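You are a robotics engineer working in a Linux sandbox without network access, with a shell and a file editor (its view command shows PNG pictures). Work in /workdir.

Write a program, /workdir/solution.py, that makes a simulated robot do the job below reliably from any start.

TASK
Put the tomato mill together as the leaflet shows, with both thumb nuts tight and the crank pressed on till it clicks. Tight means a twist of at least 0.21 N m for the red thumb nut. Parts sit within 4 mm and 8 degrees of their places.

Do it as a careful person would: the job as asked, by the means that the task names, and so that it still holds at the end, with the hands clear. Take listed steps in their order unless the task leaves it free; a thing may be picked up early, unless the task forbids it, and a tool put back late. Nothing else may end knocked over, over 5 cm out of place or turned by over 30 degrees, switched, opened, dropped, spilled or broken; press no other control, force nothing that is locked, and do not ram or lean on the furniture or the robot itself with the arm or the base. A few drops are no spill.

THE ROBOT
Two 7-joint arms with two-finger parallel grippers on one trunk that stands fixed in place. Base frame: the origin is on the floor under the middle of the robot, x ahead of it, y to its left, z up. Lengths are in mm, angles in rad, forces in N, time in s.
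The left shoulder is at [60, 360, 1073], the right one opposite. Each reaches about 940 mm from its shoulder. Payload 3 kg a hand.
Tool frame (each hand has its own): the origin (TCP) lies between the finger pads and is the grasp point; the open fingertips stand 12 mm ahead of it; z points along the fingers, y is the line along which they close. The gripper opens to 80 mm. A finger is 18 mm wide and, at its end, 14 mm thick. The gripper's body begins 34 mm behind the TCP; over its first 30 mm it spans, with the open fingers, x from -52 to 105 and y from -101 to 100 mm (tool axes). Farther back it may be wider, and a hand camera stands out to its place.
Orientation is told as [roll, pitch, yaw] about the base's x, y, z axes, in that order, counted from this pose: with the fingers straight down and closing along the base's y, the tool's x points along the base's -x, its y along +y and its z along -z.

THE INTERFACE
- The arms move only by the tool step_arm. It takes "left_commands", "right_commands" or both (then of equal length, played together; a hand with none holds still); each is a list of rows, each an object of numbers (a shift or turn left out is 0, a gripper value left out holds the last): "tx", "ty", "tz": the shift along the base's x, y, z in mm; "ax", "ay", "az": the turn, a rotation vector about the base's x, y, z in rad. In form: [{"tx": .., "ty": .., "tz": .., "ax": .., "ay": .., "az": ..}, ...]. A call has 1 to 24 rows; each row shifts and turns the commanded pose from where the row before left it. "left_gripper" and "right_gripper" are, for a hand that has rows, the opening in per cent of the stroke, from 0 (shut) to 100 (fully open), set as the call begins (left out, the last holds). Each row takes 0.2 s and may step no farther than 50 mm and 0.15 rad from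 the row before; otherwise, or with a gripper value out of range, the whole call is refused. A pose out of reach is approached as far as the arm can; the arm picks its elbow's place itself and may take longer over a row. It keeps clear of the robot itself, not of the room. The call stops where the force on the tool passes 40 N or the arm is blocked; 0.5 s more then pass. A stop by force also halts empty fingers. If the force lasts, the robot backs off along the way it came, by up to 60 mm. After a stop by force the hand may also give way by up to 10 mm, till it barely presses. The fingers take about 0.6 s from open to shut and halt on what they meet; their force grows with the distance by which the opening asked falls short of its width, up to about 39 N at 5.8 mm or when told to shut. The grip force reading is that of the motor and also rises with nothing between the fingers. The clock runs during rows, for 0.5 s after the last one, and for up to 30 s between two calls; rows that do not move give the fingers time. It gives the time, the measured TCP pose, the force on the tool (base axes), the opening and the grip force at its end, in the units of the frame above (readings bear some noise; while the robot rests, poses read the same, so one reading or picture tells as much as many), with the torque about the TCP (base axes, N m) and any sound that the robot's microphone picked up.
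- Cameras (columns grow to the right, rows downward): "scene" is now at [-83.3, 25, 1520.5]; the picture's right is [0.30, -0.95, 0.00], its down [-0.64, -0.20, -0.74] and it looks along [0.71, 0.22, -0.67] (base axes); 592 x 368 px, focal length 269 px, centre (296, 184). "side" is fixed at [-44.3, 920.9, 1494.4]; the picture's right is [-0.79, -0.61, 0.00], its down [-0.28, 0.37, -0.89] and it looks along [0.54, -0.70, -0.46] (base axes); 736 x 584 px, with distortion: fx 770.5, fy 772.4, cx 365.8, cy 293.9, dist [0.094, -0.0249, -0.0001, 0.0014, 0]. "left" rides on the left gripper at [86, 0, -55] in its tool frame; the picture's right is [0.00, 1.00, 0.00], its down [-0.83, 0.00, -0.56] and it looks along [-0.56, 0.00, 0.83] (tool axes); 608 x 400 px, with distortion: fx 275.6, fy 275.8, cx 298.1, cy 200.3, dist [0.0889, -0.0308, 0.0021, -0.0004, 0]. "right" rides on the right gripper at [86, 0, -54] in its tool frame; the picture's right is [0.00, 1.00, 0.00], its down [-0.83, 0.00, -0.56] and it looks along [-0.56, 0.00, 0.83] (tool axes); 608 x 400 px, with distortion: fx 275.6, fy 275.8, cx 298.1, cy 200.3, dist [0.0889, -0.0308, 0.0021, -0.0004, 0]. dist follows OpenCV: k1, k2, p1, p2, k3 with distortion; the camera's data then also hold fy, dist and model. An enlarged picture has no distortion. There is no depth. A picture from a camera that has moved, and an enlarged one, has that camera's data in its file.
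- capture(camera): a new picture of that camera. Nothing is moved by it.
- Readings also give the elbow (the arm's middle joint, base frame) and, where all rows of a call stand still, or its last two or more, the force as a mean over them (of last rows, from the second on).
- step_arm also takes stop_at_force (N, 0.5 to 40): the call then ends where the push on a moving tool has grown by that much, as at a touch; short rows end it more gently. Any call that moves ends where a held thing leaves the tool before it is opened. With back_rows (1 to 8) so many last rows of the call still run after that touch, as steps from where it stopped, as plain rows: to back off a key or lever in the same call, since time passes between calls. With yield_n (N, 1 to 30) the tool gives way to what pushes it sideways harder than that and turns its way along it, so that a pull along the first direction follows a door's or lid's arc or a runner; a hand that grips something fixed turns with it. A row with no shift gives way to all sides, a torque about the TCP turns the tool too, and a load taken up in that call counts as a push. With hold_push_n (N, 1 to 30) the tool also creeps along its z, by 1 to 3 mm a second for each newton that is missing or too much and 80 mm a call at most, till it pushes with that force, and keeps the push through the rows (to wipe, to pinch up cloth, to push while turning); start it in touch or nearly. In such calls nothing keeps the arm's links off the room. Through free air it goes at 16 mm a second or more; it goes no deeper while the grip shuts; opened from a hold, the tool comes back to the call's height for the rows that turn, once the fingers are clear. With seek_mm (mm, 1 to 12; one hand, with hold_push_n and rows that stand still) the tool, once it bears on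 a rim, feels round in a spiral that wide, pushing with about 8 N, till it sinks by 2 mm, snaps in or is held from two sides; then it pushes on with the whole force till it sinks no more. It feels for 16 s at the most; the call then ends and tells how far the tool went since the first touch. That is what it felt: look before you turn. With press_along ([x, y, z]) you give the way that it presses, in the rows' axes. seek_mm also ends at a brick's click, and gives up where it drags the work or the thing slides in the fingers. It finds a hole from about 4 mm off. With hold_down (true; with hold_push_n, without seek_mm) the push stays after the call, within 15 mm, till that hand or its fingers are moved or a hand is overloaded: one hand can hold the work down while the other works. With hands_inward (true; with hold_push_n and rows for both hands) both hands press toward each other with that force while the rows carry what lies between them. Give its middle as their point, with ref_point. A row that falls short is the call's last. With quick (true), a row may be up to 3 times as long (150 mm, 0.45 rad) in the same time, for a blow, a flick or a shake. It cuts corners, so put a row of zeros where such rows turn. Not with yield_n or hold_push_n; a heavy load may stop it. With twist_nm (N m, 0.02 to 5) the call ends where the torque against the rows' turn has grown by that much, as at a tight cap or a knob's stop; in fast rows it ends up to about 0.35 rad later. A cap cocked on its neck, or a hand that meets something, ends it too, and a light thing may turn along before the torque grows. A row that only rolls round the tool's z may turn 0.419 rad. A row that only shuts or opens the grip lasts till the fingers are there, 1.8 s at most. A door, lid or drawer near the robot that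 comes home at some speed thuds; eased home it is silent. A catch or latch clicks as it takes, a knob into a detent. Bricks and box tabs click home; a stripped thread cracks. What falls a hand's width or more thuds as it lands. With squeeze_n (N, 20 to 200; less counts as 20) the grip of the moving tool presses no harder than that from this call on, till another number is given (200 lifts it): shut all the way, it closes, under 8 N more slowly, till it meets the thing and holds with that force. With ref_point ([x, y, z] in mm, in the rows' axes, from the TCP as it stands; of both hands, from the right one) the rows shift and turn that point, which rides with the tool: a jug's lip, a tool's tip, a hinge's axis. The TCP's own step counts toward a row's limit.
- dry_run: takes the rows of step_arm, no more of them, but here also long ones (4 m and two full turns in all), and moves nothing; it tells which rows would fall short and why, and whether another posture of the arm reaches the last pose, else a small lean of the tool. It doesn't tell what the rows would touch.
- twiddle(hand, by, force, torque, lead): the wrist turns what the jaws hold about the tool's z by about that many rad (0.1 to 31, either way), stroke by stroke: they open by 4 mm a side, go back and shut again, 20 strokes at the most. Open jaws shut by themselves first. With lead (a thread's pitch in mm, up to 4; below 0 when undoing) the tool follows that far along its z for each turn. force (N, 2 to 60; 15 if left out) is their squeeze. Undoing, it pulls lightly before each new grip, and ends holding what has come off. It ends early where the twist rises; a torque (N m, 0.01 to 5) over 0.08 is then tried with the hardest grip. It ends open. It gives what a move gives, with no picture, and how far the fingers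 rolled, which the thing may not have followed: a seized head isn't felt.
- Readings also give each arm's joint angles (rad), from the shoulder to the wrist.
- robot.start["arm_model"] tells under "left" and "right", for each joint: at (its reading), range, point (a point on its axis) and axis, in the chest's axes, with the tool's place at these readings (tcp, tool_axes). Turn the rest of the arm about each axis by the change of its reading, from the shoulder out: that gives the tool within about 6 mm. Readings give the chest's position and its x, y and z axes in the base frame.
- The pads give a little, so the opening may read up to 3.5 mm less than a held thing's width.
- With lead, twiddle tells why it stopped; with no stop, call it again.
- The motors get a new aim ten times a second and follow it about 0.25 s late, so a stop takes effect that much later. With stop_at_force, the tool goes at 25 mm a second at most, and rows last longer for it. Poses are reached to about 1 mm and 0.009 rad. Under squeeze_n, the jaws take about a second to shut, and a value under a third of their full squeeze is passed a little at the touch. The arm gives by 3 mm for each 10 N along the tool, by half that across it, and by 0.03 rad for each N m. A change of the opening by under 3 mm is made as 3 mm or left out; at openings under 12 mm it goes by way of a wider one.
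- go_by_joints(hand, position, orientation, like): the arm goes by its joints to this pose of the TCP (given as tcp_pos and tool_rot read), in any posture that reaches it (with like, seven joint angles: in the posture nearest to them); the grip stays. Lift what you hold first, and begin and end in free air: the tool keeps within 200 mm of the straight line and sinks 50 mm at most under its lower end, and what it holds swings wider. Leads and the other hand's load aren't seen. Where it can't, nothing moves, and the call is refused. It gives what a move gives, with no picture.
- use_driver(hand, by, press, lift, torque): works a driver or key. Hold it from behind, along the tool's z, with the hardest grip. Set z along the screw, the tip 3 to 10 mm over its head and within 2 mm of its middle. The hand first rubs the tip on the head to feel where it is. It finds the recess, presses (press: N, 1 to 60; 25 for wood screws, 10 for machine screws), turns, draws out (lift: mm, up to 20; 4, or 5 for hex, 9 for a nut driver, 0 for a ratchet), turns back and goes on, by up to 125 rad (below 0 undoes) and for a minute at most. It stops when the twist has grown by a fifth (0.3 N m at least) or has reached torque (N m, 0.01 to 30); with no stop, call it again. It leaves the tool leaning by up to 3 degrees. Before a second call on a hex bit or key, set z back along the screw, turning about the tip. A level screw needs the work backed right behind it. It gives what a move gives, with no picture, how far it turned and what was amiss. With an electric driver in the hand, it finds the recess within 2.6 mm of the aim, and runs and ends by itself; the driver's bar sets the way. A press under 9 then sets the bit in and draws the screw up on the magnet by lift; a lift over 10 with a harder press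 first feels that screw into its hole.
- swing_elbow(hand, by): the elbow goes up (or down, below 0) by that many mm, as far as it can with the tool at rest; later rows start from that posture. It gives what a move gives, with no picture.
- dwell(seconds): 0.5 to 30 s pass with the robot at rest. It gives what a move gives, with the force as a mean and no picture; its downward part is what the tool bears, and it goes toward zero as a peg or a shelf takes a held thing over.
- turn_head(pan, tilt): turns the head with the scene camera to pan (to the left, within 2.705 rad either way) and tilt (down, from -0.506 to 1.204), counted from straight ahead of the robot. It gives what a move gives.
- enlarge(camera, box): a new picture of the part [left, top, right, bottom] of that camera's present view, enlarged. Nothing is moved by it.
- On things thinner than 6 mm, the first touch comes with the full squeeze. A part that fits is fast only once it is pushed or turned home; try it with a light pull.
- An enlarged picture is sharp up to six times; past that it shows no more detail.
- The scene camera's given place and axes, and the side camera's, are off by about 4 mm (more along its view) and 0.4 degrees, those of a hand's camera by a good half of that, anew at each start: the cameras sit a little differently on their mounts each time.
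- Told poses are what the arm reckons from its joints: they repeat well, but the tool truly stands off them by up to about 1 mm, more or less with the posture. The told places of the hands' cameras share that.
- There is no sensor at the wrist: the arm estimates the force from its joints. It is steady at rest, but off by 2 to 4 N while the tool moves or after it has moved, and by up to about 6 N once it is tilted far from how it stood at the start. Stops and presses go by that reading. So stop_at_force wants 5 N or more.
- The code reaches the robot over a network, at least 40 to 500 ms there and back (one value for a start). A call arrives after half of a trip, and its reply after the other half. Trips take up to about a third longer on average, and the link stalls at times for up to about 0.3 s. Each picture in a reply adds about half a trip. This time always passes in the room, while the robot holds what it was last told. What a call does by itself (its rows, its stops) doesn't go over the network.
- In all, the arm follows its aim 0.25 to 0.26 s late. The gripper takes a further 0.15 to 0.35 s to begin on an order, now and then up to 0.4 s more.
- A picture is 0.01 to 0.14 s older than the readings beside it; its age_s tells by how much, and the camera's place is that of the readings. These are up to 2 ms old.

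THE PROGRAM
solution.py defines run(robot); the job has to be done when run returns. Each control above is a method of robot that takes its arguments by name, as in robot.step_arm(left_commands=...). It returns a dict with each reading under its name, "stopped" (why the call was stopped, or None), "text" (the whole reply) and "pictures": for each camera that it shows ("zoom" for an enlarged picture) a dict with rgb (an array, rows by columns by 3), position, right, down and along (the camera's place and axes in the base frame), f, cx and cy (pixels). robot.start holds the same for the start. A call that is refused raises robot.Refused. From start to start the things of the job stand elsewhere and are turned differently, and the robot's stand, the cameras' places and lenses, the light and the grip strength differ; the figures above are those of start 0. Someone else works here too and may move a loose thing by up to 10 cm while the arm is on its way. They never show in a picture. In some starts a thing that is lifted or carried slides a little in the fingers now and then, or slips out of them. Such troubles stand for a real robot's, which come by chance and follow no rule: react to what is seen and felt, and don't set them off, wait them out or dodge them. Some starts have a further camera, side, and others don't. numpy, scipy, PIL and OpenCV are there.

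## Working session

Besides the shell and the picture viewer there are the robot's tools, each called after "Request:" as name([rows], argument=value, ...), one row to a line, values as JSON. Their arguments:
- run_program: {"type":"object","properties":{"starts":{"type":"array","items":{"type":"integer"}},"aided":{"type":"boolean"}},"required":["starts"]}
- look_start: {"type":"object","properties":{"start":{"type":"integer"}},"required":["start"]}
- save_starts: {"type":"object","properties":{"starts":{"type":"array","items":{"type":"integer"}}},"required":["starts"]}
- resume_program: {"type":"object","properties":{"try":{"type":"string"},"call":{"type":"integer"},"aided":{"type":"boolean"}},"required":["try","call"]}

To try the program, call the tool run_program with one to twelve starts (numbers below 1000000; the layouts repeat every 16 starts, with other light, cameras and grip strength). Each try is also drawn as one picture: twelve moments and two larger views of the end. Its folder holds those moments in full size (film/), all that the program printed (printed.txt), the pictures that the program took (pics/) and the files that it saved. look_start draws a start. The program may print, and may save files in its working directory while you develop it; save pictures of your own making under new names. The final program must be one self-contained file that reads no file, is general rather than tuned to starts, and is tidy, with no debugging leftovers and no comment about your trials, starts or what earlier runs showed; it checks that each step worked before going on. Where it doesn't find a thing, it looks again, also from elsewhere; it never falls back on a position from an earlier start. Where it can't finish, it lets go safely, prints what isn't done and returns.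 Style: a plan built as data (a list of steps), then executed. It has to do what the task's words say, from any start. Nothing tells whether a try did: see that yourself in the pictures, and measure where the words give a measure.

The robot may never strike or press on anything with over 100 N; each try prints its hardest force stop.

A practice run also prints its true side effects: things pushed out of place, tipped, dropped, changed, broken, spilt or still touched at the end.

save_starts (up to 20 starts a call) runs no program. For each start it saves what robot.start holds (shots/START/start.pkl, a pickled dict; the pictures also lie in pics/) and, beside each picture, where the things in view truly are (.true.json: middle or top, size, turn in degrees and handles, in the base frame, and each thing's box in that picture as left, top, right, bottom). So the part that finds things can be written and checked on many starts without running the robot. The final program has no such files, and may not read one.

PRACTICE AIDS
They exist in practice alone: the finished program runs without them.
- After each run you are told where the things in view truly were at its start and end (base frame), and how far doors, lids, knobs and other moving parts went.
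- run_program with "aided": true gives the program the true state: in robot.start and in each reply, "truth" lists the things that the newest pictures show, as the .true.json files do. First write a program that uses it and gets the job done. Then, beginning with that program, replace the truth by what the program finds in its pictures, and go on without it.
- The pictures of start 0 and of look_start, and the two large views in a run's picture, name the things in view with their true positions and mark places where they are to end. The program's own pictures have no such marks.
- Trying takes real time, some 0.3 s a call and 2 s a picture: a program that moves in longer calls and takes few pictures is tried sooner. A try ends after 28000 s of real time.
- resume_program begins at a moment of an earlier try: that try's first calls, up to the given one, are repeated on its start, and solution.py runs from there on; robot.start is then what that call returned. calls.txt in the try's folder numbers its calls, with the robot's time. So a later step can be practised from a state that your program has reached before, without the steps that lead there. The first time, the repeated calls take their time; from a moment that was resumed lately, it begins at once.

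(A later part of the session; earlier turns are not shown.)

View /tmp/a.png

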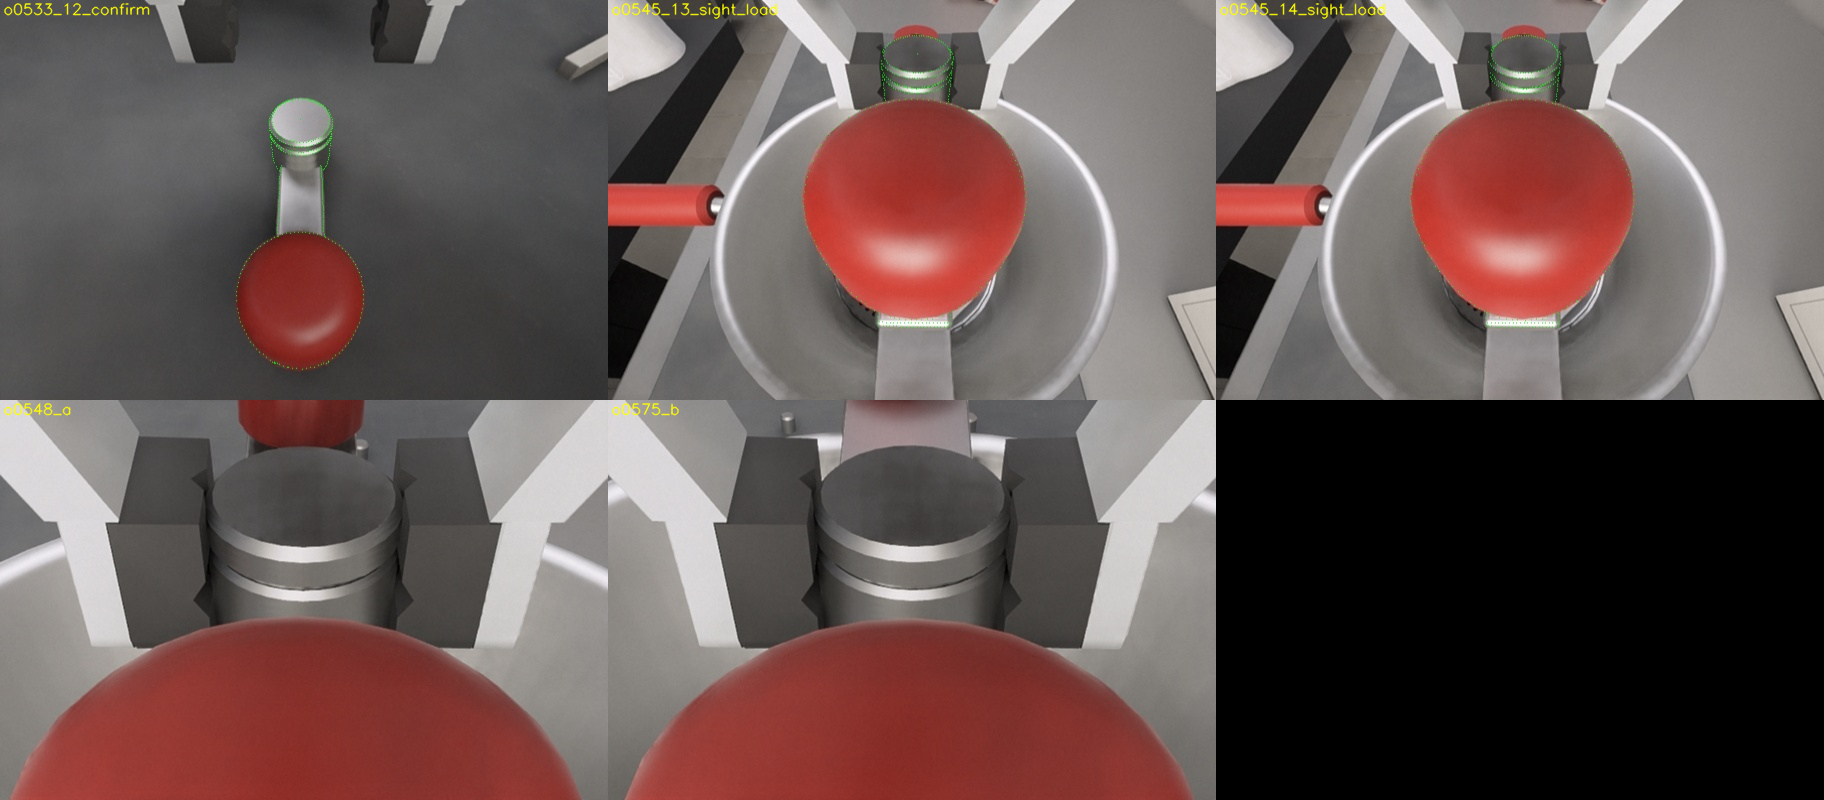

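```bash
cd /workdir && wc -l src/*.py && cat build.sh && ls runs | tail -30
```

```text
   64 src/a_head.py
   90 src/b_mesh.py
  121 src/c_parts.py
  344 src/d_vision.py
  216 src/e_arm.py
  109 src/f_space.py
  202 src/g_bench.py
  184 src/h_grips.py
  232 src/i_job.py
 1562 total
#!/bin/bash
# ./build.sh [extra dev file]
cd /workdir; cat src/*.py $1 > solution.py; python3 -m py_compile solution.py; date
006_start4
006_start7
007_start13
007_start4
008_start13
009_start0
010_start1
010_start10
010_start11
010_start12
010_start2
010_start3
010_start4
010_start5
010_start6
010_start7
010_start8
010_start9
011_start13
011_start14
011_start15
012_start11
013_start11
014_start11
015_start27
016_start11
017_start11
018_start11
019_start11
020_start11
```

```bash
cd /workdir && cat src/a_head.py src/b_mesh.py src/c_parts.py
```

```text
import itertools
import math
from contextlib import suppress
from dataclasses import dataclass, replace

import cv2
import numpy as np
from scipy import ndimage
from scipy.spatial.transform import Rotation

X, Y, Z = np.eye(3)


# ---------------------------------------------------------------- poses

def unit(v):
    v = np.asarray(v, float)
    return v / np.maximum(np.linalg.norm(v, axis=-1, keepdims=True), 1e-9)


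def turn(rotvec):
    return cv2.Rodrigues(np.asarray(rotvec, float))[0]


def rotvec(R):
    skew = np.array([R[2, 1] - R[1, 2], R[0, 2] - R[2, 0], R[1, 0] - R[0, 1]]) / 2
    sine, cosine = math.sqrt(skew @ skew), (R[0, 0] + R[1, 1] + R[2, 2] - 1) / 2
    if cosine < -0.99:
        return Rotation.from_matrix(R[:3, :3]).as_rotvec()
    return skew * (math.atan2(sine, cosine) / sine if sine > 1e-9 else 1.0)


def pose(p=(0, 0, 0), R=np.eye(3)):
    T = np.eye(4)
    T[:3, :3], T[:3, 3] = R[:3, :3], p
    return T


def inverse(T):
    return pose(-T[:3, :3].T @ T[:3, 3], T[:3, :3].T)


def apply(T, points):
    return np.asarray(points, float) @ T[:3, :3].T + T[:3, 3]


def shifted(T, by):
    return pose(T[:3, 3] + by, T)


def angle_between(a, b):
    return math.acos(np.clip(unit(a) @ unit(b), -1, 1))


def swing(a, b):
    """The shortest turn that takes direction a to direction b."""
    axis = np.cross(a, b)
    return turn(unit(axis if np.linalg.norm(axis) > 1e-9 else X) * angle_between(a, b))


def flat(v):
    return np.asarray(v, float) * (1, 1, 0)


# ---------------------------------------------------------------- shapes

STEEL, RED, WHITE = range(3)


class Mesh:
    """Closed triangle surfaces with the edges that a picture may show."""

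    def __init__(self, *solids):
        starts = np.cumsum([0] + [len(s[0]) for s in solids])
        self.verts = np.concatenate([s[0] for s in solids]).astype(float)
        self.faces = np.concatenate([s[1] + k for s, k in zip(solids, starts)])
        self.paint = np.concatenate([np.full(len(s[1]), s[2]) for s in solids])
        a, b, c = self.verts[self.faces].transpose(1, 0, 2)
        cross = np.cross(b - a, c - a)
        self.normals, self.middles = unit(cross), (a + b + c) / 3
        self.areas = np.linalg.norm(cross, axis=1) / 2
        sides = {}
        for f, tri in enumerate(self.faces):
            for k in range(3):
                sides.setdefault(tuple(sorted((tri[k], tri[k - 1]))), []).append(f)
        edges = np.array([[*e, *f] for e, f in sides.items() if len(f) == 2])
        bend = np.einsum('ij,ij->i', self.normals[edges[:, 2]], self.normals[edges[:, 3]])
        length = np.linalg.norm(self.verts[edges[:, 0]] - self.verts[edges[:, 1]], axis=1)
        keep = (bend < 0.99999) & (length > 0.05)
        self.edges, self.crease = edges[keep], bend[keep] < 0.8
        low, high = self.verts.min(0), self.verts.max(0)
        self.middle = (low + high) / 2
        self.radius = np.linalg.norm(self.verts - self.middle, axis=1).max()
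        self.cloud = np.r_[self.verts, self.surface(int(np.clip(self.areas.sum() / 12, 200, 2500)))[0]]

    def surface(self, count):
        """Points spread evenly over the surface, with the faces they lie on."""
        total = np.cumsum(self.areas)
        k = np.arange(count) + 0.5
        face = np.searchsorted(total, k / count * total[-1])
        s, t = np.sqrt(k * 0.7548777 % 1)[:, None], (k * 0.5698403 % 1)[:, None]
        a, b, c = self.verts[self.faces[face]].transpose(1, 0, 2)
        return (1 - s) * a + s * ((1 - t) * b + t * c), face

    def outline(self, eye, count):
        """Points and directions along the contours and creases that face the eye."""
        front = np.einsum('ij,ij->i', self.normals, eye - self.middles) > 0
        f, g = front[self.edges[:, 2]], front[self.edges[:, 3]]
        shown = (f != g) | (self.crease & f)
        a = self.verts[self.edges[shown, 0]]
        run = self.verts[self.edges[shown, 1]] - a
        sight = unit(a - eye)
        across = run - sight * np.einsum('ij,ij->i', run, sight)[:, None]
        length = np.linalg.norm(across, axis=1)
        total = np.cumsum(length)
        at = (np.arange(count) + 0.5) / count * total[-1]
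        k = np.searchsorted(total, at)
        points = a[k] + run[k] * (1 - (total[k] - at) / length[k])[:, None]
        return points, unit(run[k]), (f != g)[shown][k]


def loft(rings, paint=STEEL, closed=False):
    """A solid through rings of points, each counter-clockwise seen from the next."""
    rings = np.asarray(rings, float)
    m, n = rings.shape[:2]
    faces = []
    for i, j in itertools.product(range(m if closed else m - 1), range(n)):
        a, b = i * n + j, i * n + (j + 1) % n
        c, d = (b + n) % (m * n), (a + n) % (m * n)
        faces += [(a, b, c), (a, c, d)]
    if not closed:
        last = (m - 1) * n
        faces += [(0, j + 1, j) for j in range(1, n - 1)]
        faces += [(last, last + j, last + j + 1) for j in range(1, n - 1)]
    return rings.reshape(-1, 3), np.array(faces), paint


def lathe(profile, at=np.eye(4), paint=STEEL, hollow=False, sides=28):
    """A turned solid from (radius, height) pairs: up the outside, and down the bore if hollow."""
    a = np.arange(sides) * 2 * math.pi / sides
    rings = [np.c_[r * np.cos(a), r * np.sin(a), np.full(sides, z)] for r, z in profile]
    return loft(apply(at, rings), paint, hollow)


def block(xs, ys, zs, paint=STEEL):
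    corners = [(xs[0], ys[0]), (xs[1], ys[0]), (xs[1], ys[1]), (xs[0], ys[1])]
    return loft([[(x, y, z) for x, y in corners] for z in zs], paint)


def rod(a, b, radius, paint=STEEL):
    run = np.subtract(b, a)
    return lathe([(radius, 0), (radius, np.linalg.norm(run))], pose(a, swing(Z, run)), paint, sides=12)


# ---------------------------------------------------------------- the kit, in mm
# Each part has its own frame: z is up once it is fitted, and the origin lies in the middle of its underside.
# The bowl's x runs through its two studs, and its handle points along -y.

SEAT, EAR, STUD_TOP, STUD_X = 62.0, 134.5, 151.0, 110.2
ROTOR_FOOT, ROTOR_LENGTH = SEAT + 5.0, 99.0
BAR_TOP = EAR + 5.0
CLEAR = ROTOR_FOOT + ROTOR_LENGTH + 20.0  # a height at which a carried part passes over the mill
BOARD_X, BOARD_Y, BOARD_THICKNESS, BOARD_TOP = 440.0, 160.0, 14.0, 754.0
SOCKET = (-245.0, 70.0, 0.0)
STROKE = 80.0


def bowl_body():
    return lathe([(60.7, 61), (60.9, 71.6), (96.3, 132.6), (92.6, 131.6), (58.2, 71.6), (58, SEAT - 0.7),
                  (51.4, SEAT - 0.7), (51.4, 60)], hollow=True, sides=64)


def stud(side):
    return lathe([(2.9, EAR), (2.9, STUD_TOP - 1), (2, STUD_TOP)], pose(side * STUD_X * X), sides=16)


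def bowl_fittings():
    handle = pose((0, -106.8, 122.8), swing(Z, -Y))
    solids = [lathe([(8.9, 0), (10.9, 2), (10.9, 63), (8.9, 65)], handle, RED, sides=16)]
    for side in (-1, 1):
        solids += [block(sorted((side * 93.7, side * 126)), (-13.4, 13.4), (EAR - 4.2, EAR)), stud(side)]
    for k in range(3):
        out = turn(Z * k * 2 * math.pi / 3) @ Y
        solids += [lathe([(9, 0), (9, 11.8)], pose(104 * out), RED, sides=16),
                   rod(104 * out + 11.8 * Z, 93.9 * out + 88.4 * Z, 4)]
    return solids


def rotor_core():
    return [lathe([(3, 0), (3.9, 1), (3.9, 13)], sides=16),
            lathe([(13, 13), (13, 30), (12, 31)], sides=24),
            lathe([(4, 31), (4, ROTOR_LENGTH - 0.9), (3.1, ROTOR_LENGTH)], sides=20)]


def rotor_blade():
    section = ((12.6, 0), (12.6, 2.1), (51, 2.1), (51, 0))
    return loft([[(r * math.cos(a), r * math.sin(a), z + up) for r, up in section]
                 for a, z in zip(np.linspace(0, 5.79, 13), np.linspace(-0.5, 27.3, 13))])


def crank_solids():
    hub = [(10.9, 0), (10.9, 14.2), (10, 15.1), (10.9, 16), (10.9, 19), (9.9, 20),
           (0.01, 20), (0.01, 15), (4.3, 15), (4.3, 0.9), (5.2, 0)]
    knob = [(6.4, 4.5), (9.7, 15), (12, 27), (12.6, 36), (12.3, 41), (10.7, 43.8), (8, 45)]
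    return [lathe(hub, hollow=True), block((8, 71.3), (-7.5, 7.5), (0.1, 4.5)), lathe(knob, pose(63 * X), RED)]


def bar_solids():
    holes = [lathe([(r, 4.9), (r, 5.02)], pose(x * X), sides=20) for x, r in ((-110, 3.6), (0, 7.5), (110, 3.6))]
    return [block((-126, 126), (-12.8, 12.8), (0, 5))] + holes


def finger_solids(gap):
    def section(half, inner, outer, z):
        return [(-half, inner, z), (half, inner, z), (half, outer, z), (-half, outer, z)]

    tip = [(8.8, -5.9), (8.6, 9.2), (7.9, 10.8), (6.1, 11.7)]
    finger = [[section(half, 0, 9.4, z) for half, z in tip], [section(half, 9.4, 14.25, z) for half, z in tip],
              [section(10.25, 17.1, 24.8, -22), section(9, 8, 15.5, -6.2)]]
    return [loft(apply(pose(R=turn(Z * a)) @ pose(Y * gap / 2), rings)) for a in (0, math.pi) for rings in finger]


def board_fixtures():
    pegs = [lathe([(4, 0), (4, 7)], pose((-365, y, 0)), sides=8) for y in (-30, 70)]
    rests = [block((x - 4, x + 4), (80, 120), (0, 8)) for x in (250, 350)]
    return [lathe([(11, 0), (11, 14), (4.5, 14), (4.5, 0)], pose(SOCKET), hollow=True, sides=16)] + pegs + rests


FIXTURES = Mesh(*board_fixtures())
MESHES = {
    'board': Mesh(block((-BOARD_X, BOARD_X), (-BOARD_Y, BOARD_Y), (-BOARD_THICKNESS, 0)), *board_fixtures()),
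    'leaflet': Mesh(loft([[(-210, y, z), (210, y, z), (210, y + 2, z), (-210, y + 2, z)]
                          for y, z in ((0, 0), (134, 265))], WHITE)),
    'bowl': Mesh(bowl_body(), *bowl_fittings()),
    'disc': Mesh(lathe([(56.5, 0), (56.5, 2.6), (55.8, 3.2), (11, 3.2), (11, 17.1), (10.1, 18), (5.5, 18),
                        (4.6, 17.1), (4.6, 0)], hollow=True, sides=40)),
    'rotor': Mesh(*rotor_core(), rotor_blade()),
    'spring': Mesh(lathe([(8.5, 0), (8.5, 34), (6, 34), (6, 0)], hollow=True)),
    'bar': Mesh(*bar_solids()),
    'bush': Mesh(lathe([(6.3, 0), (7, 0.7), (7, 5), (11.3, 5), (12, 5.7), (12, 14.3), (11.3, 15), (5.2, 15),
                        (4.5, 14.3), (4.5, 0.7), (5.2, 0)], paint=WHITE, hollow=True)),
    'nut': Mesh(lathe([(6.8, 0), (7.5, 0.7), (7.5, 4), (3.25, 4), (3.25, 0.8), (4.05, 0)], hollow=True),
                lathe([(14.35, 4), (14.6, 5), (14.6, 16), (14.35, 17), (4.05, 17), (3.25, 16.2), (3.25, 4)],
                      paint=RED, hollow=True)),
    'crank': Mesh(*crank_solids()),
}
ROUND_CORES = {'bowl': Mesh(bowl_body()), 'rotor': Mesh(*rotor_core())}
TRIMMINGS = {'bowl': Mesh(*bowl_fittings()), 'rotor': Mesh(rotor_blade())}


def spins(R, count):
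    return [turn(Z * k * 2 * math.pi / count) @ R for k in range(count)]


def leanings(degrees, pitch):
    """Turns that tip z by each of these angles to all sides, about pitch degrees apart."""
    tilts = np.radians(degrees)
    return [R for t in tilts for R in spins(turn(Y * t), max(1, round(360 * math.sin(t) / pitch)))]


WAYS_OF_LYING = {
    'board': spins(np.eye(3), 240)[160:201],
    'leaflet': spins(np.eye(3), 90)[56:80],
    'bowl': leanings((0, 5), 5),
    'disc': leanings((0, 8), 12),
    'rotor': leanings((0, 8, 16, 24, 32, 40, 48, 62, 76, 120, 132), 8),
    'spring': leanings((0, 70, 90), 12),
    'bar': spins(np.eye(3), 120)[:60],
    'bush': leanings((0, 35, 62, 90, 145, 180), 24),
    'nut': leanings((0, 30, 60, 90, 150, 180), 24),
    'crank': [R for roll, dip in ((0, 0), (-1.43, 0), (1.43, 0), (-1.75, 0.2), (1.75, 0.2))
              for R in spins(turn(Y * dip) @ turn(X * roll), 48)],
}
```

```bash
cd /workdir && cat src/d_vision.py
```

```text
# ---------------------------------------------------------------- pictures

def told_camera(picture):
    u, _, v = np.linalg.svd(np.array([picture[k] for k in ('right', 'down', 'along')], float).T)
    return pose(picture['position'], u @ v)


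class View:
    """An enlarged picture with its pinhole camera and the edge and colour maps drawn from it."""

    def __init__(self, picture, tool, mount, hand):
        self.tool, self.camera = tool, tool @ mount
        self.hand, self.hidden_by, self.masked = hand, hand, hand
        self.focal = float(picture['f'])
        self.centre = np.array([picture['cx'], picture['cy']], float) - 0.5
        self.rgb = np.ascontiguousarray(picture['rgb'], np.uint8)
        self.size = np.array(self.rgb.shape[1::-1])
        self.maps = {}

    @property
    def eye(self):
        return self.camera[:3, 3]

    def project(self, points):
        local = apply(inverse(self.camera), points)
        depth = np.maximum(local[..., 2], 1.0)
        return local[..., :2] / depth[..., None] * self.focal + self.centre, depth

    def inside(self, pixels, margin=3):
        return np.all((pixels >= margin) & (pixels < self.size - 1 - margin), axis=-1)

    def tones(self):
        """Brightness on a square-root scale, and redness."""
        if 'tones' not in self.maps:
            rgb = self.rgb.astype(np.float32)
            r, g, b = cv2.split(cv2.GaussianBlur(rgb, (0, 0), 0.8))
            redness = (r - (g + b) / 2) / (r + g + b + 25)
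            self.maps['tones'] = np.sqrt(rgb.mean(2) + 10), redness - np.median(redness).clip(-0.05, 0.05)
        return self.maps['tones']

    def slopes(self, blur):
        """Edge vectors, in units of the picture's own grain."""
        if blur not in self.maps:
            best = None
            for tone, least in zip(self.tones(), (0.02, 0.004)):
                smooth = cv2.GaussianBlur(tone, (0, 0), blur)
                g = cv2.merge([cv2.Scharr(smooth, -1, 1, 0), cv2.Scharr(smooth, -1, 0, 1)]) / 32
                size = cv2.magnitude(g[..., 0].copy(), g[..., 1].copy())
                grain = max(1.6 * float(np.percentile(size[::3, ::3], 35)), least / blur)
                g, size = g / grain, size / grain
                best = (g, size) if best is None else (np.where((size > best[1])[..., None], g, best[0]), None)
            self.maps[blur] = best[0]
        return self.maps[blur]

    def reds(self):
        return ((self.tones()[1] - 0.1) / 0.1).clip(0, 1)

    def clues(self, within, place):
        """A stack of maps that leave known things out: edges nearby for eight directions, then red."""
        slack = max(1, round(within * self.focal / np.linalg.norm(place - self.eye)))
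        key = ('clues', slack, len(self.masked))
        if key not in self.maps:
            known = np.zeros(self.rgb.shape[:2], np.uint8)
            for mesh, T in self.masked:
                pixels, depth = self.project(apply(T, mesh.verts))
                for corners in np.rint(pixels[mesh.faces[depth[mesh.faces].min(1) > 5]]).astype(np.int32):
                    cv2.fillConvexPoly(known, corners, 1)
            free = 1 - cv2.dilate(known, np.ones((5, 5), np.uint8))
            free[[0, -1]] = free[:, [0, -1]] = 0
            g = self.slopes(1.0 if slack < 5 else 2.0)
            power = (g * g).sum(2) + 1e-6
            disc = cv2.getStructuringElement(cv2.MORPH_ELLIPSE, (2 * slack + 1,) * 2)
            layers = []
            for a in np.arange(8) * math.pi / 8:
                share = np.square(g[..., 0] * math.cos(a) + g[..., 1] * math.sin(a)) / power
                near = cv2.dilate(free * power / (power + 16) * np.square(np.square(share)), disc)
                near = cv2.blur(near, (slack | 1,) * 2)
                layers.append(near - 0.8 * cv2.blur(near, (10 * slack + 11,) * 2))
            self.maps[key] = (np.stack(layers + [self.reds()]) * free).astype(np.float32)
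        return self.maps[key]

    def covered(self, points, things, slack=0.6):
        """Which of the points lie behind one of the (mesh, pose) things."""
        pixels, depth = self.project(points)
        hidden = np.zeros(len(points), bool)
        if not len(points):
            return hidden
        low, high = pixels.min(0), pixels.max(0)
        for mesh, T in things:
            eye = apply(inverse(T), self.eye)
            front = np.einsum('ij,ij->i', mesh.normals, eye - mesh.middles) > 0
            uv, z = self.project(apply(T, mesh.verts))
            tri = mesh.faces[front]
            lo, hi = uv[tri].min(1), uv[tri].max(1)
            near = np.all((hi >= low) & (lo <= high), 1) & (z[tri].min(1) > 5)
            tri, lo, hi = tri[near], lo[near], hi[near]
            i, k = np.nonzero((pixels[:, :1] >= lo[:, 0]) & (pixels[:, :1] <= hi[:, 0])
                              & (pixels[:, 1:] >= lo[:, 1]) & (pixels[:, 1:] <= hi[:, 1]))
            d = uv[tri[k]] - pixels[i, None]
            e, f = np.roll(d, -1, 1), np.roll(d, -2, 1)
            share = e[..., 0] * f[..., 1] - e[..., 1] * f[..., 0]
            share /= np.minimum(share.sum(1, keepdims=True), -1e-9)
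            nearness = (share / z[tri[k]]).sum(1)
            hidden[i[(share.min(1) > 0) & (nearness * (depth[i] - slack) > 1)]] = True
        return hidden

    def outline(self, mesh, T, count):
        """The visible edge points of a mesh at pose T: places, pixels, pixel normals, weights."""
        points, runs, contour = mesh.outline(apply(inverse(T), self.eye), count)
        points, runs = apply(T, points), runs @ T[:3, :3].T
        pixels = self.project(points)[0]
        along = unit(self.project(points + 0.1 * runs)[0] - pixels)
        keep = self.inside(pixels)
        keep[keep] = ~self.covered(points[keep], [(mesh, T)] + self.hidden_by)
        normals = np.c_[-along[:, 1], along[:, 0]]
        return points[keep], pixels[keep], normals[keep], np.where(contour, 1.0, 0.5)[keep]

    def patches(self, mesh, T, count, others=()):
        """Points on the visible faces of a mesh at pose T, and which of them are red."""
        points, faces = mesh.surface(count)
        facing = np.einsum('ij,ij->i', mesh.normals[faces], unit(apply(inverse(T), self.eye) - points)) > 0.3
        points, red = apply(T, points[facing]), mesh.paint[faces[facing]] == RED
        seen = ~self.covered(points, [(mesh, T), *others])
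        return points[seen], red[seen]

    def probes(self, mesh, T):
        """Where to read the clues for a mesh at pose T: points, the layer for each, and weights."""
        points, runs, contour = mesh.outline(apply(inverse(T), self.eye), 120)
        points, runs = apply(T, points), runs @ T[:3, :3].T
        seen = ~self.covered(points, [(mesh, T)])
        along = (self.project(points + 0.1 * runs)[0] - self.project(points)[0])[seen]
        layers = np.rint(np.arctan2(along[:, 0], -along[:, 1]) * 8 / math.pi).astype(int) % 8
        weights = np.where(contour, 1.0, 0.6)[seen]
        patches, red = self.patches(mesh, T, 40)
        colours = np.where(red, 0.4 / max(red.sum(), 1), -0.4 / max((~red).sum(), 4))
        return (np.r_[points[seen], patches], np.r_[layers, np.full(len(red), 8)],
                np.r_[weights / weights.sum(), colours])

    def read(self, clues, points, layers, shifts):
        """The clues under these points, for each shift of them all."""
        lens = np.array([[self.focal, 0, self.centre[0] + 0.5], [0, self.focal, self.centre[1] + 0.5], [0, 0, 1]])
        to_pixels = self.camera[:3, :3] @ lens.T
        a, b = ((points - self.eye) @ to_pixels).T.astype('f4'), (shifts @ to_pixels).T.astype('f4')
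        near = 1 / np.maximum(a[2] + b[2][:, None], 1)
        u, v = (((a[k] + b[k][:, None]) * near).clip(0, self.size[k] - 1).astype(np.int32) for k in (0, 1))
        return clues.take((layers * self.size[1] + v) * self.size[0] + u)

    def edge_strength(self, pixels, normals, offsets, blur):
        """For each point, how much of an edge lies across its normal at each offset (0 to 1)."""
        at = (pixels[:, None] + offsets[None, :, None] * normals[:, None]).astype(np.float32)
        g = cv2.remap(self.slopes(blur), at, None, cv2.INTER_LINEAR)
        across = np.abs(np.einsum('ijk,ik->ij', g, normals))
        size = np.linalg.norm(g, axis=2) + 1e-6
        ridge = ndimage.maximum_filter1d(across, 2 * int(round(1.5 * blur / (offsets[1] - offsets[0]))) + 1, axis=1)
        return across ** 2 / (across ** 2 + 9) * (across / size) ** 8 * (across / (ridge + 1e-6)) ** 4


def scan(mesh, turns, spots, views, slack):
    """Try a mesh resting on each spot in each turn; gives (score, pose) for the best tries, best first."""
    centre = spots.mean(0)
    stacks = [v.clues(slack, centre) for v in views]
    found = []
    for R in turns:
        lift = max(-(mesh.verts @ R[2]).min(), 0.0)
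        T = pose(centre - flat(R @ mesh.middle) + lift * Z, R)
        probes = [v.probes(mesh, T) for v in views]
        shifts = spots - centre
        for stride, keep in ((7, max(50, len(spots) // 25)), (1, 12)):
            scores = sum(v.read(stack, points[::stride], layers[::stride], shifts) @ weights[::stride]
                         for v, stack, (points, layers, weights) in zip(views, stacks, probes)) / len(views)
            best = np.argsort(-scores)[:keep]
            shifts, scores = shifts[best], scores[best]
        found += [(float(score), shifted(T, shift)) for score, shift in zip(scores, shifts)]
    return sorted(found, key=lambda hit: -hit[0])


def distinct(hits, mesh, apart, count, angle=math.pi):
    """The best of the hits that lie apart from each other, in place or in lean."""
    kept = []
    for score, T in hits:
        if len(kept) < count and all(np.linalg.norm(apply(T, mesh.middle) - apply(K, mesh.middle)) > apart
                                     or angle_between(T[:3, 2], K[:3, 2]) > angle for _, K in kept):
            kept.append((score, T))
    return kept


def grid(centre, half, pitch, heights=(0,)):
    xs, ys = (np.arange(-h, h + 0.1, pitch) for h in np.broadcast_to(half, 2))
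    return centre + np.stack(np.meshgrid(xs, ys, heights), -1).reshape(-1, 3)


def nudged(T, step, about):
    """Pose T turned by step[3:] about a point and shifted by step[:3]."""
    R = turn(step[3:])
    return pose(about + step[:3] + R @ (T[:3, 3] - about), R @ T[:3, :3])


def edge_terms(view, mesh, T, about, reach, count):
    """Edge profiles across the outline, and how a nudge of the pose moves each point along them."""
    points, pixels, normals, weights = view.outline(mesh, T, count)
    if len(points) < 5:
        return None
    pull = np.stack([np.einsum('ij,ij->i', view.project(points + 0.1 * d)[0] - pixels, normals) * 10
                     for d in (X, Y, Z)], 1)
    span = max(3.0, reach * np.linalg.norm(pull, axis=1).mean())
    blur = 1.0 if span < 14 else 2.0
    offsets = np.linspace(-span, span, 2 * int(min(span / 0.5 / blur, 40)) + 1)
    return dict(jac=np.c_[pull, np.cross(points - about, pull)], offsets=offsets, weights=weights, blur=blur,
                strength=view.edge_strength(pixels, normals, offsets, blur))


def settle(terms, stiffness, rest, step, widths):
    """Slide the outline onto the nearest strong edges, looking ever more narrowly."""
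    for width in widths:
        A, b = stiffness.copy(), stiffness @ rest
        for t in terms:
            sigma = max(width * t['offsets'][-1], 0.9 * t['blur'])
            miss = t['offsets'] - (t['jac'] @ step)[:, None]
            vote = t['strength'] * np.exp(-0.5 * (miss / sigma) ** 2)
            total = vote.sum(1)
            trust = t['weights'] * total / (total + 0.4 / (t['offsets'][1] - t['offsets'][0])) / (2 * sigma) ** 2
            A += t['jac'].T @ (t['jac'] * trust[:, None])
            b += t['jac'].T @ (trust * (vote @ t['offsets']) / (total + 1e-9))
        step = np.linalg.solve(A, b)
    return step


def support(terms, steps, slack=1.0):
    """The share of the outline that lies on edges after each of these nudges."""
    got, total = np.zeros(len(steps)), 1e-9
    for t in terms:
        pitch, n = t['offsets'][1] - t['offsets'][0], len(t['offsets'])
        wide = ndimage.maximum_filter1d(t['strength'], 2 * int(round(slack / pitch)) + 1, axis=1)
        k = np.rint(t['jac'] @ steps.T / pitch).astype(int) + n // 2
        got += t['weights'] @ (np.take_along_axis(wide, k.clip(0, n - 1), 1) * ((k >= 0) & (k < n)))
        total += t['weights'].sum()
    return got / total


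def fit(mesh, T, views, shift=(3, 3, 3), tilt=(0.05, 0.05, 0.05), axes=np.eye(3), about=None, count=500):
    """Fit a mesh to the views, from pose T with the given doubt along and about these axes.

    Gives the pose and the share of its outline that the pictures bear out."""
    doubt = np.r_[shift, tilt].astype(float)
    frame = np.kron(np.eye(2), axes[:3, :3])
    stiffness = frame @ np.diag(doubt ** -2) @ frame.T
    pivot = mesh.middle if about is None else np.asarray(about, float)
    start, random = T, np.random.default_rng(0)
    reach = min(2 * max(shift) + max(tilt) * mesh.radius, 14.0)
    for stage, share in enumerate((1.0, 0.45, 0.2, 0.0)):
        centre = apply(T, pivot)
        terms = [t for t in (edge_terms(v, mesh, T, centre, reach * share, count) for v in views) if t]
        if not terms:
            return T, 0.0
        if not share:
            break
        rest = np.r_[apply(start, pivot) - centre, rotvec(start[:3, :3] @ T[:3, :3].T)]
        trials = np.zeros((1, 6))
        for spread in (1.0, 0.45, 0.2)[:3 - stage]:
            noise = random.normal(size=(500, 6)) * doubt * spread * share @ frame.T
            trials = np.r_[trials, trials[random.integers(len(trials), size=500)] + noise]
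            slack = max(1.0, 0.12 * spread * terms[0]['offsets'][-1])
            trials = trials[np.argsort(-support(terms, trials, slack))[:5]]
        steps = np.array([settle(terms, stiffness, rest, s, (0.1, 0.06, 0.03, 0.02, 0.0, 0.0))
                          for s in np.r_[trials[:3], np.zeros((1, 6))]])
        cost = np.einsum('ij,jk,ik->i', steps - rest, stiffness, steps - rest)
        T = nudged(T, steps[np.argmax(support(terms, steps) - 0.002 * cost)], centre)
    seen = sum(len(t['weights']) for t in terms)
    return T, float(support(terms, np.zeros((1, 6)))[0]) * min(1.0, seen / (0.12 * count))


def colours_agree(mesh, T, views):
    """The share of the mesh's red faces that look red, or of its other faces that don't, whichever is less."""
    shares = [1.0]
    for view in views:
        points, red = view.patches(mesh, T, 200, view.hidden_by)
        pixels = view.project(points)[0]
        inside = view.inside(pixels)
        u, v = np.rint(pixels[inside]).astype(int).T
        right = (view.reds()[v, u] > 0.5) == red[inside]
        shares += [right[part].mean() for part in (red[inside], ~red[inside]) if part.sum() > 12]
    return min(shares)


def best_spin(kind, T, views):
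    """Pose T turned about its own z to where the views show what stands out from the thing's round core."""
    def merit(R):
        total = 0.0
        for view in views:
            points, layers, weights = view.probes(TRIMMINGS[kind], T @ pose(R=R))
            seen = ~view.covered(points, [(ROUND_CORES[kind], T)])
            clues = view.clues(3.0, T[:3, 3])
            total += view.read(clues, points[seen], layers[seen], np.zeros((1, 3)))[0] @ weights[seen]
        return total

    return T @ pose(R=max(spins(np.eye(3), 120), key=merit))


def refine(kind, T, views, doubt=1.5):
    """Fit a thing from a nearly right pose, and stand it straight if it nearly is. Gives the pose and how sure it is."""
    mesh = MESHES[kind]
    swivel = min(0.15, 3 * doubt / mesh.radius)
    lean = 0.01 if kind == 'bar' else swivel
    T, sure = fit(mesh, T, views, (doubt,) * 3, (lean, lean, swivel), about=(0, 0, mesh.middle[2]))
    if kind not in ROUND_CORES and angle_between(T[:3, 2], Z) < min(0.1, 2 / mesh.radius):
        T = nudged(T, np.r_[0, 0, 0, rotvec(swing(T[:3, 2], Z))], apply(T, mesh.middle))
        T, sure = fit(mesh, T, views, (0.7,) * 3, (1e-4, 1e-4, swivel / 3))
    return T, sure * colours_agree(mesh, T, views)


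def identify(kind, guess, views):
    """The pose of a thing that lies anyhow near a guessed pose, from close views, and how sure it is."""
    mesh = MESHES[kind]
    core = ROUND_CORES.get(kind, mesh)
    under = np.r_[apply(guess, core.middle)[:2], apply(guess, mesh.verts)[:, 2].min()]
    spots = grid(under, 18, 2.4, np.arange(-18, 19, 3))
    hits = distinct(scan(core, WAYS_OF_LYING[kind], spots, views, 1.8), core, 5, 5, 0.25)
    if core is mesh:
        tries = [refine(kind, T, views) for _, T in hits]
    else:
        T = max((fit(core, T, views, (1.5,) * 3, (0.06,) * 3) for _, T in hits), key=lambda t: t[1])[0]
        tries = [refine(kind, best_spin(kind, T, views), views)]
    return max(tries + [refine(kind, guess, views)], key=lambda t: t[1])


def fit_camera(mount, T, views, finger_views):
    """Fit the camera's place on the hand together with the bowl's pose, to views of the bowl and of the fingers."""
    bowl, fingers = MESHES['bowl'], Mesh(*finger_solids(STROKE))
    stiffness = np.diag(np.array([5] * 3 + [0.05] * 3 + [1.5] * 3 + [0.006] * 3, float) ** -2)
    for reach in (4.0, 2.5, 1.5, 0.0):
        terms, centre = [], apply(T, bowl.middle)
        for view in views + finger_views:
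            view.camera, on_bowl = view.tool @ mount, view in views
            thing = (bowl, T, centre, reach) if on_bowl else (fingers, view.tool, centre, reach / 8)
            t = edge_terms(view, *thing, 1200 if on_bowl else 500)
            if t:
                pull, R = t['jac'][:, :3], view.tool[:3, :3]
                moment = t['jac'][:, 3:] + np.cross(centre - view.tool[:3, 3], pull)
                terms.append({**t, 'jac': np.c_[t['jac'] * on_bowl, -pull @ R, -moment @ R]})
        step = settle(terms, stiffness, np.zeros(12), np.zeros(12), (0.4, 0.3, 0.2, 0.15, 0.1, 0.05, 0.0, 0.0, 0.0))
        T, mount = nudged(T, step[:6], centre), nudged(mount, step[6:], np.zeros(3))
    return mount, T
```

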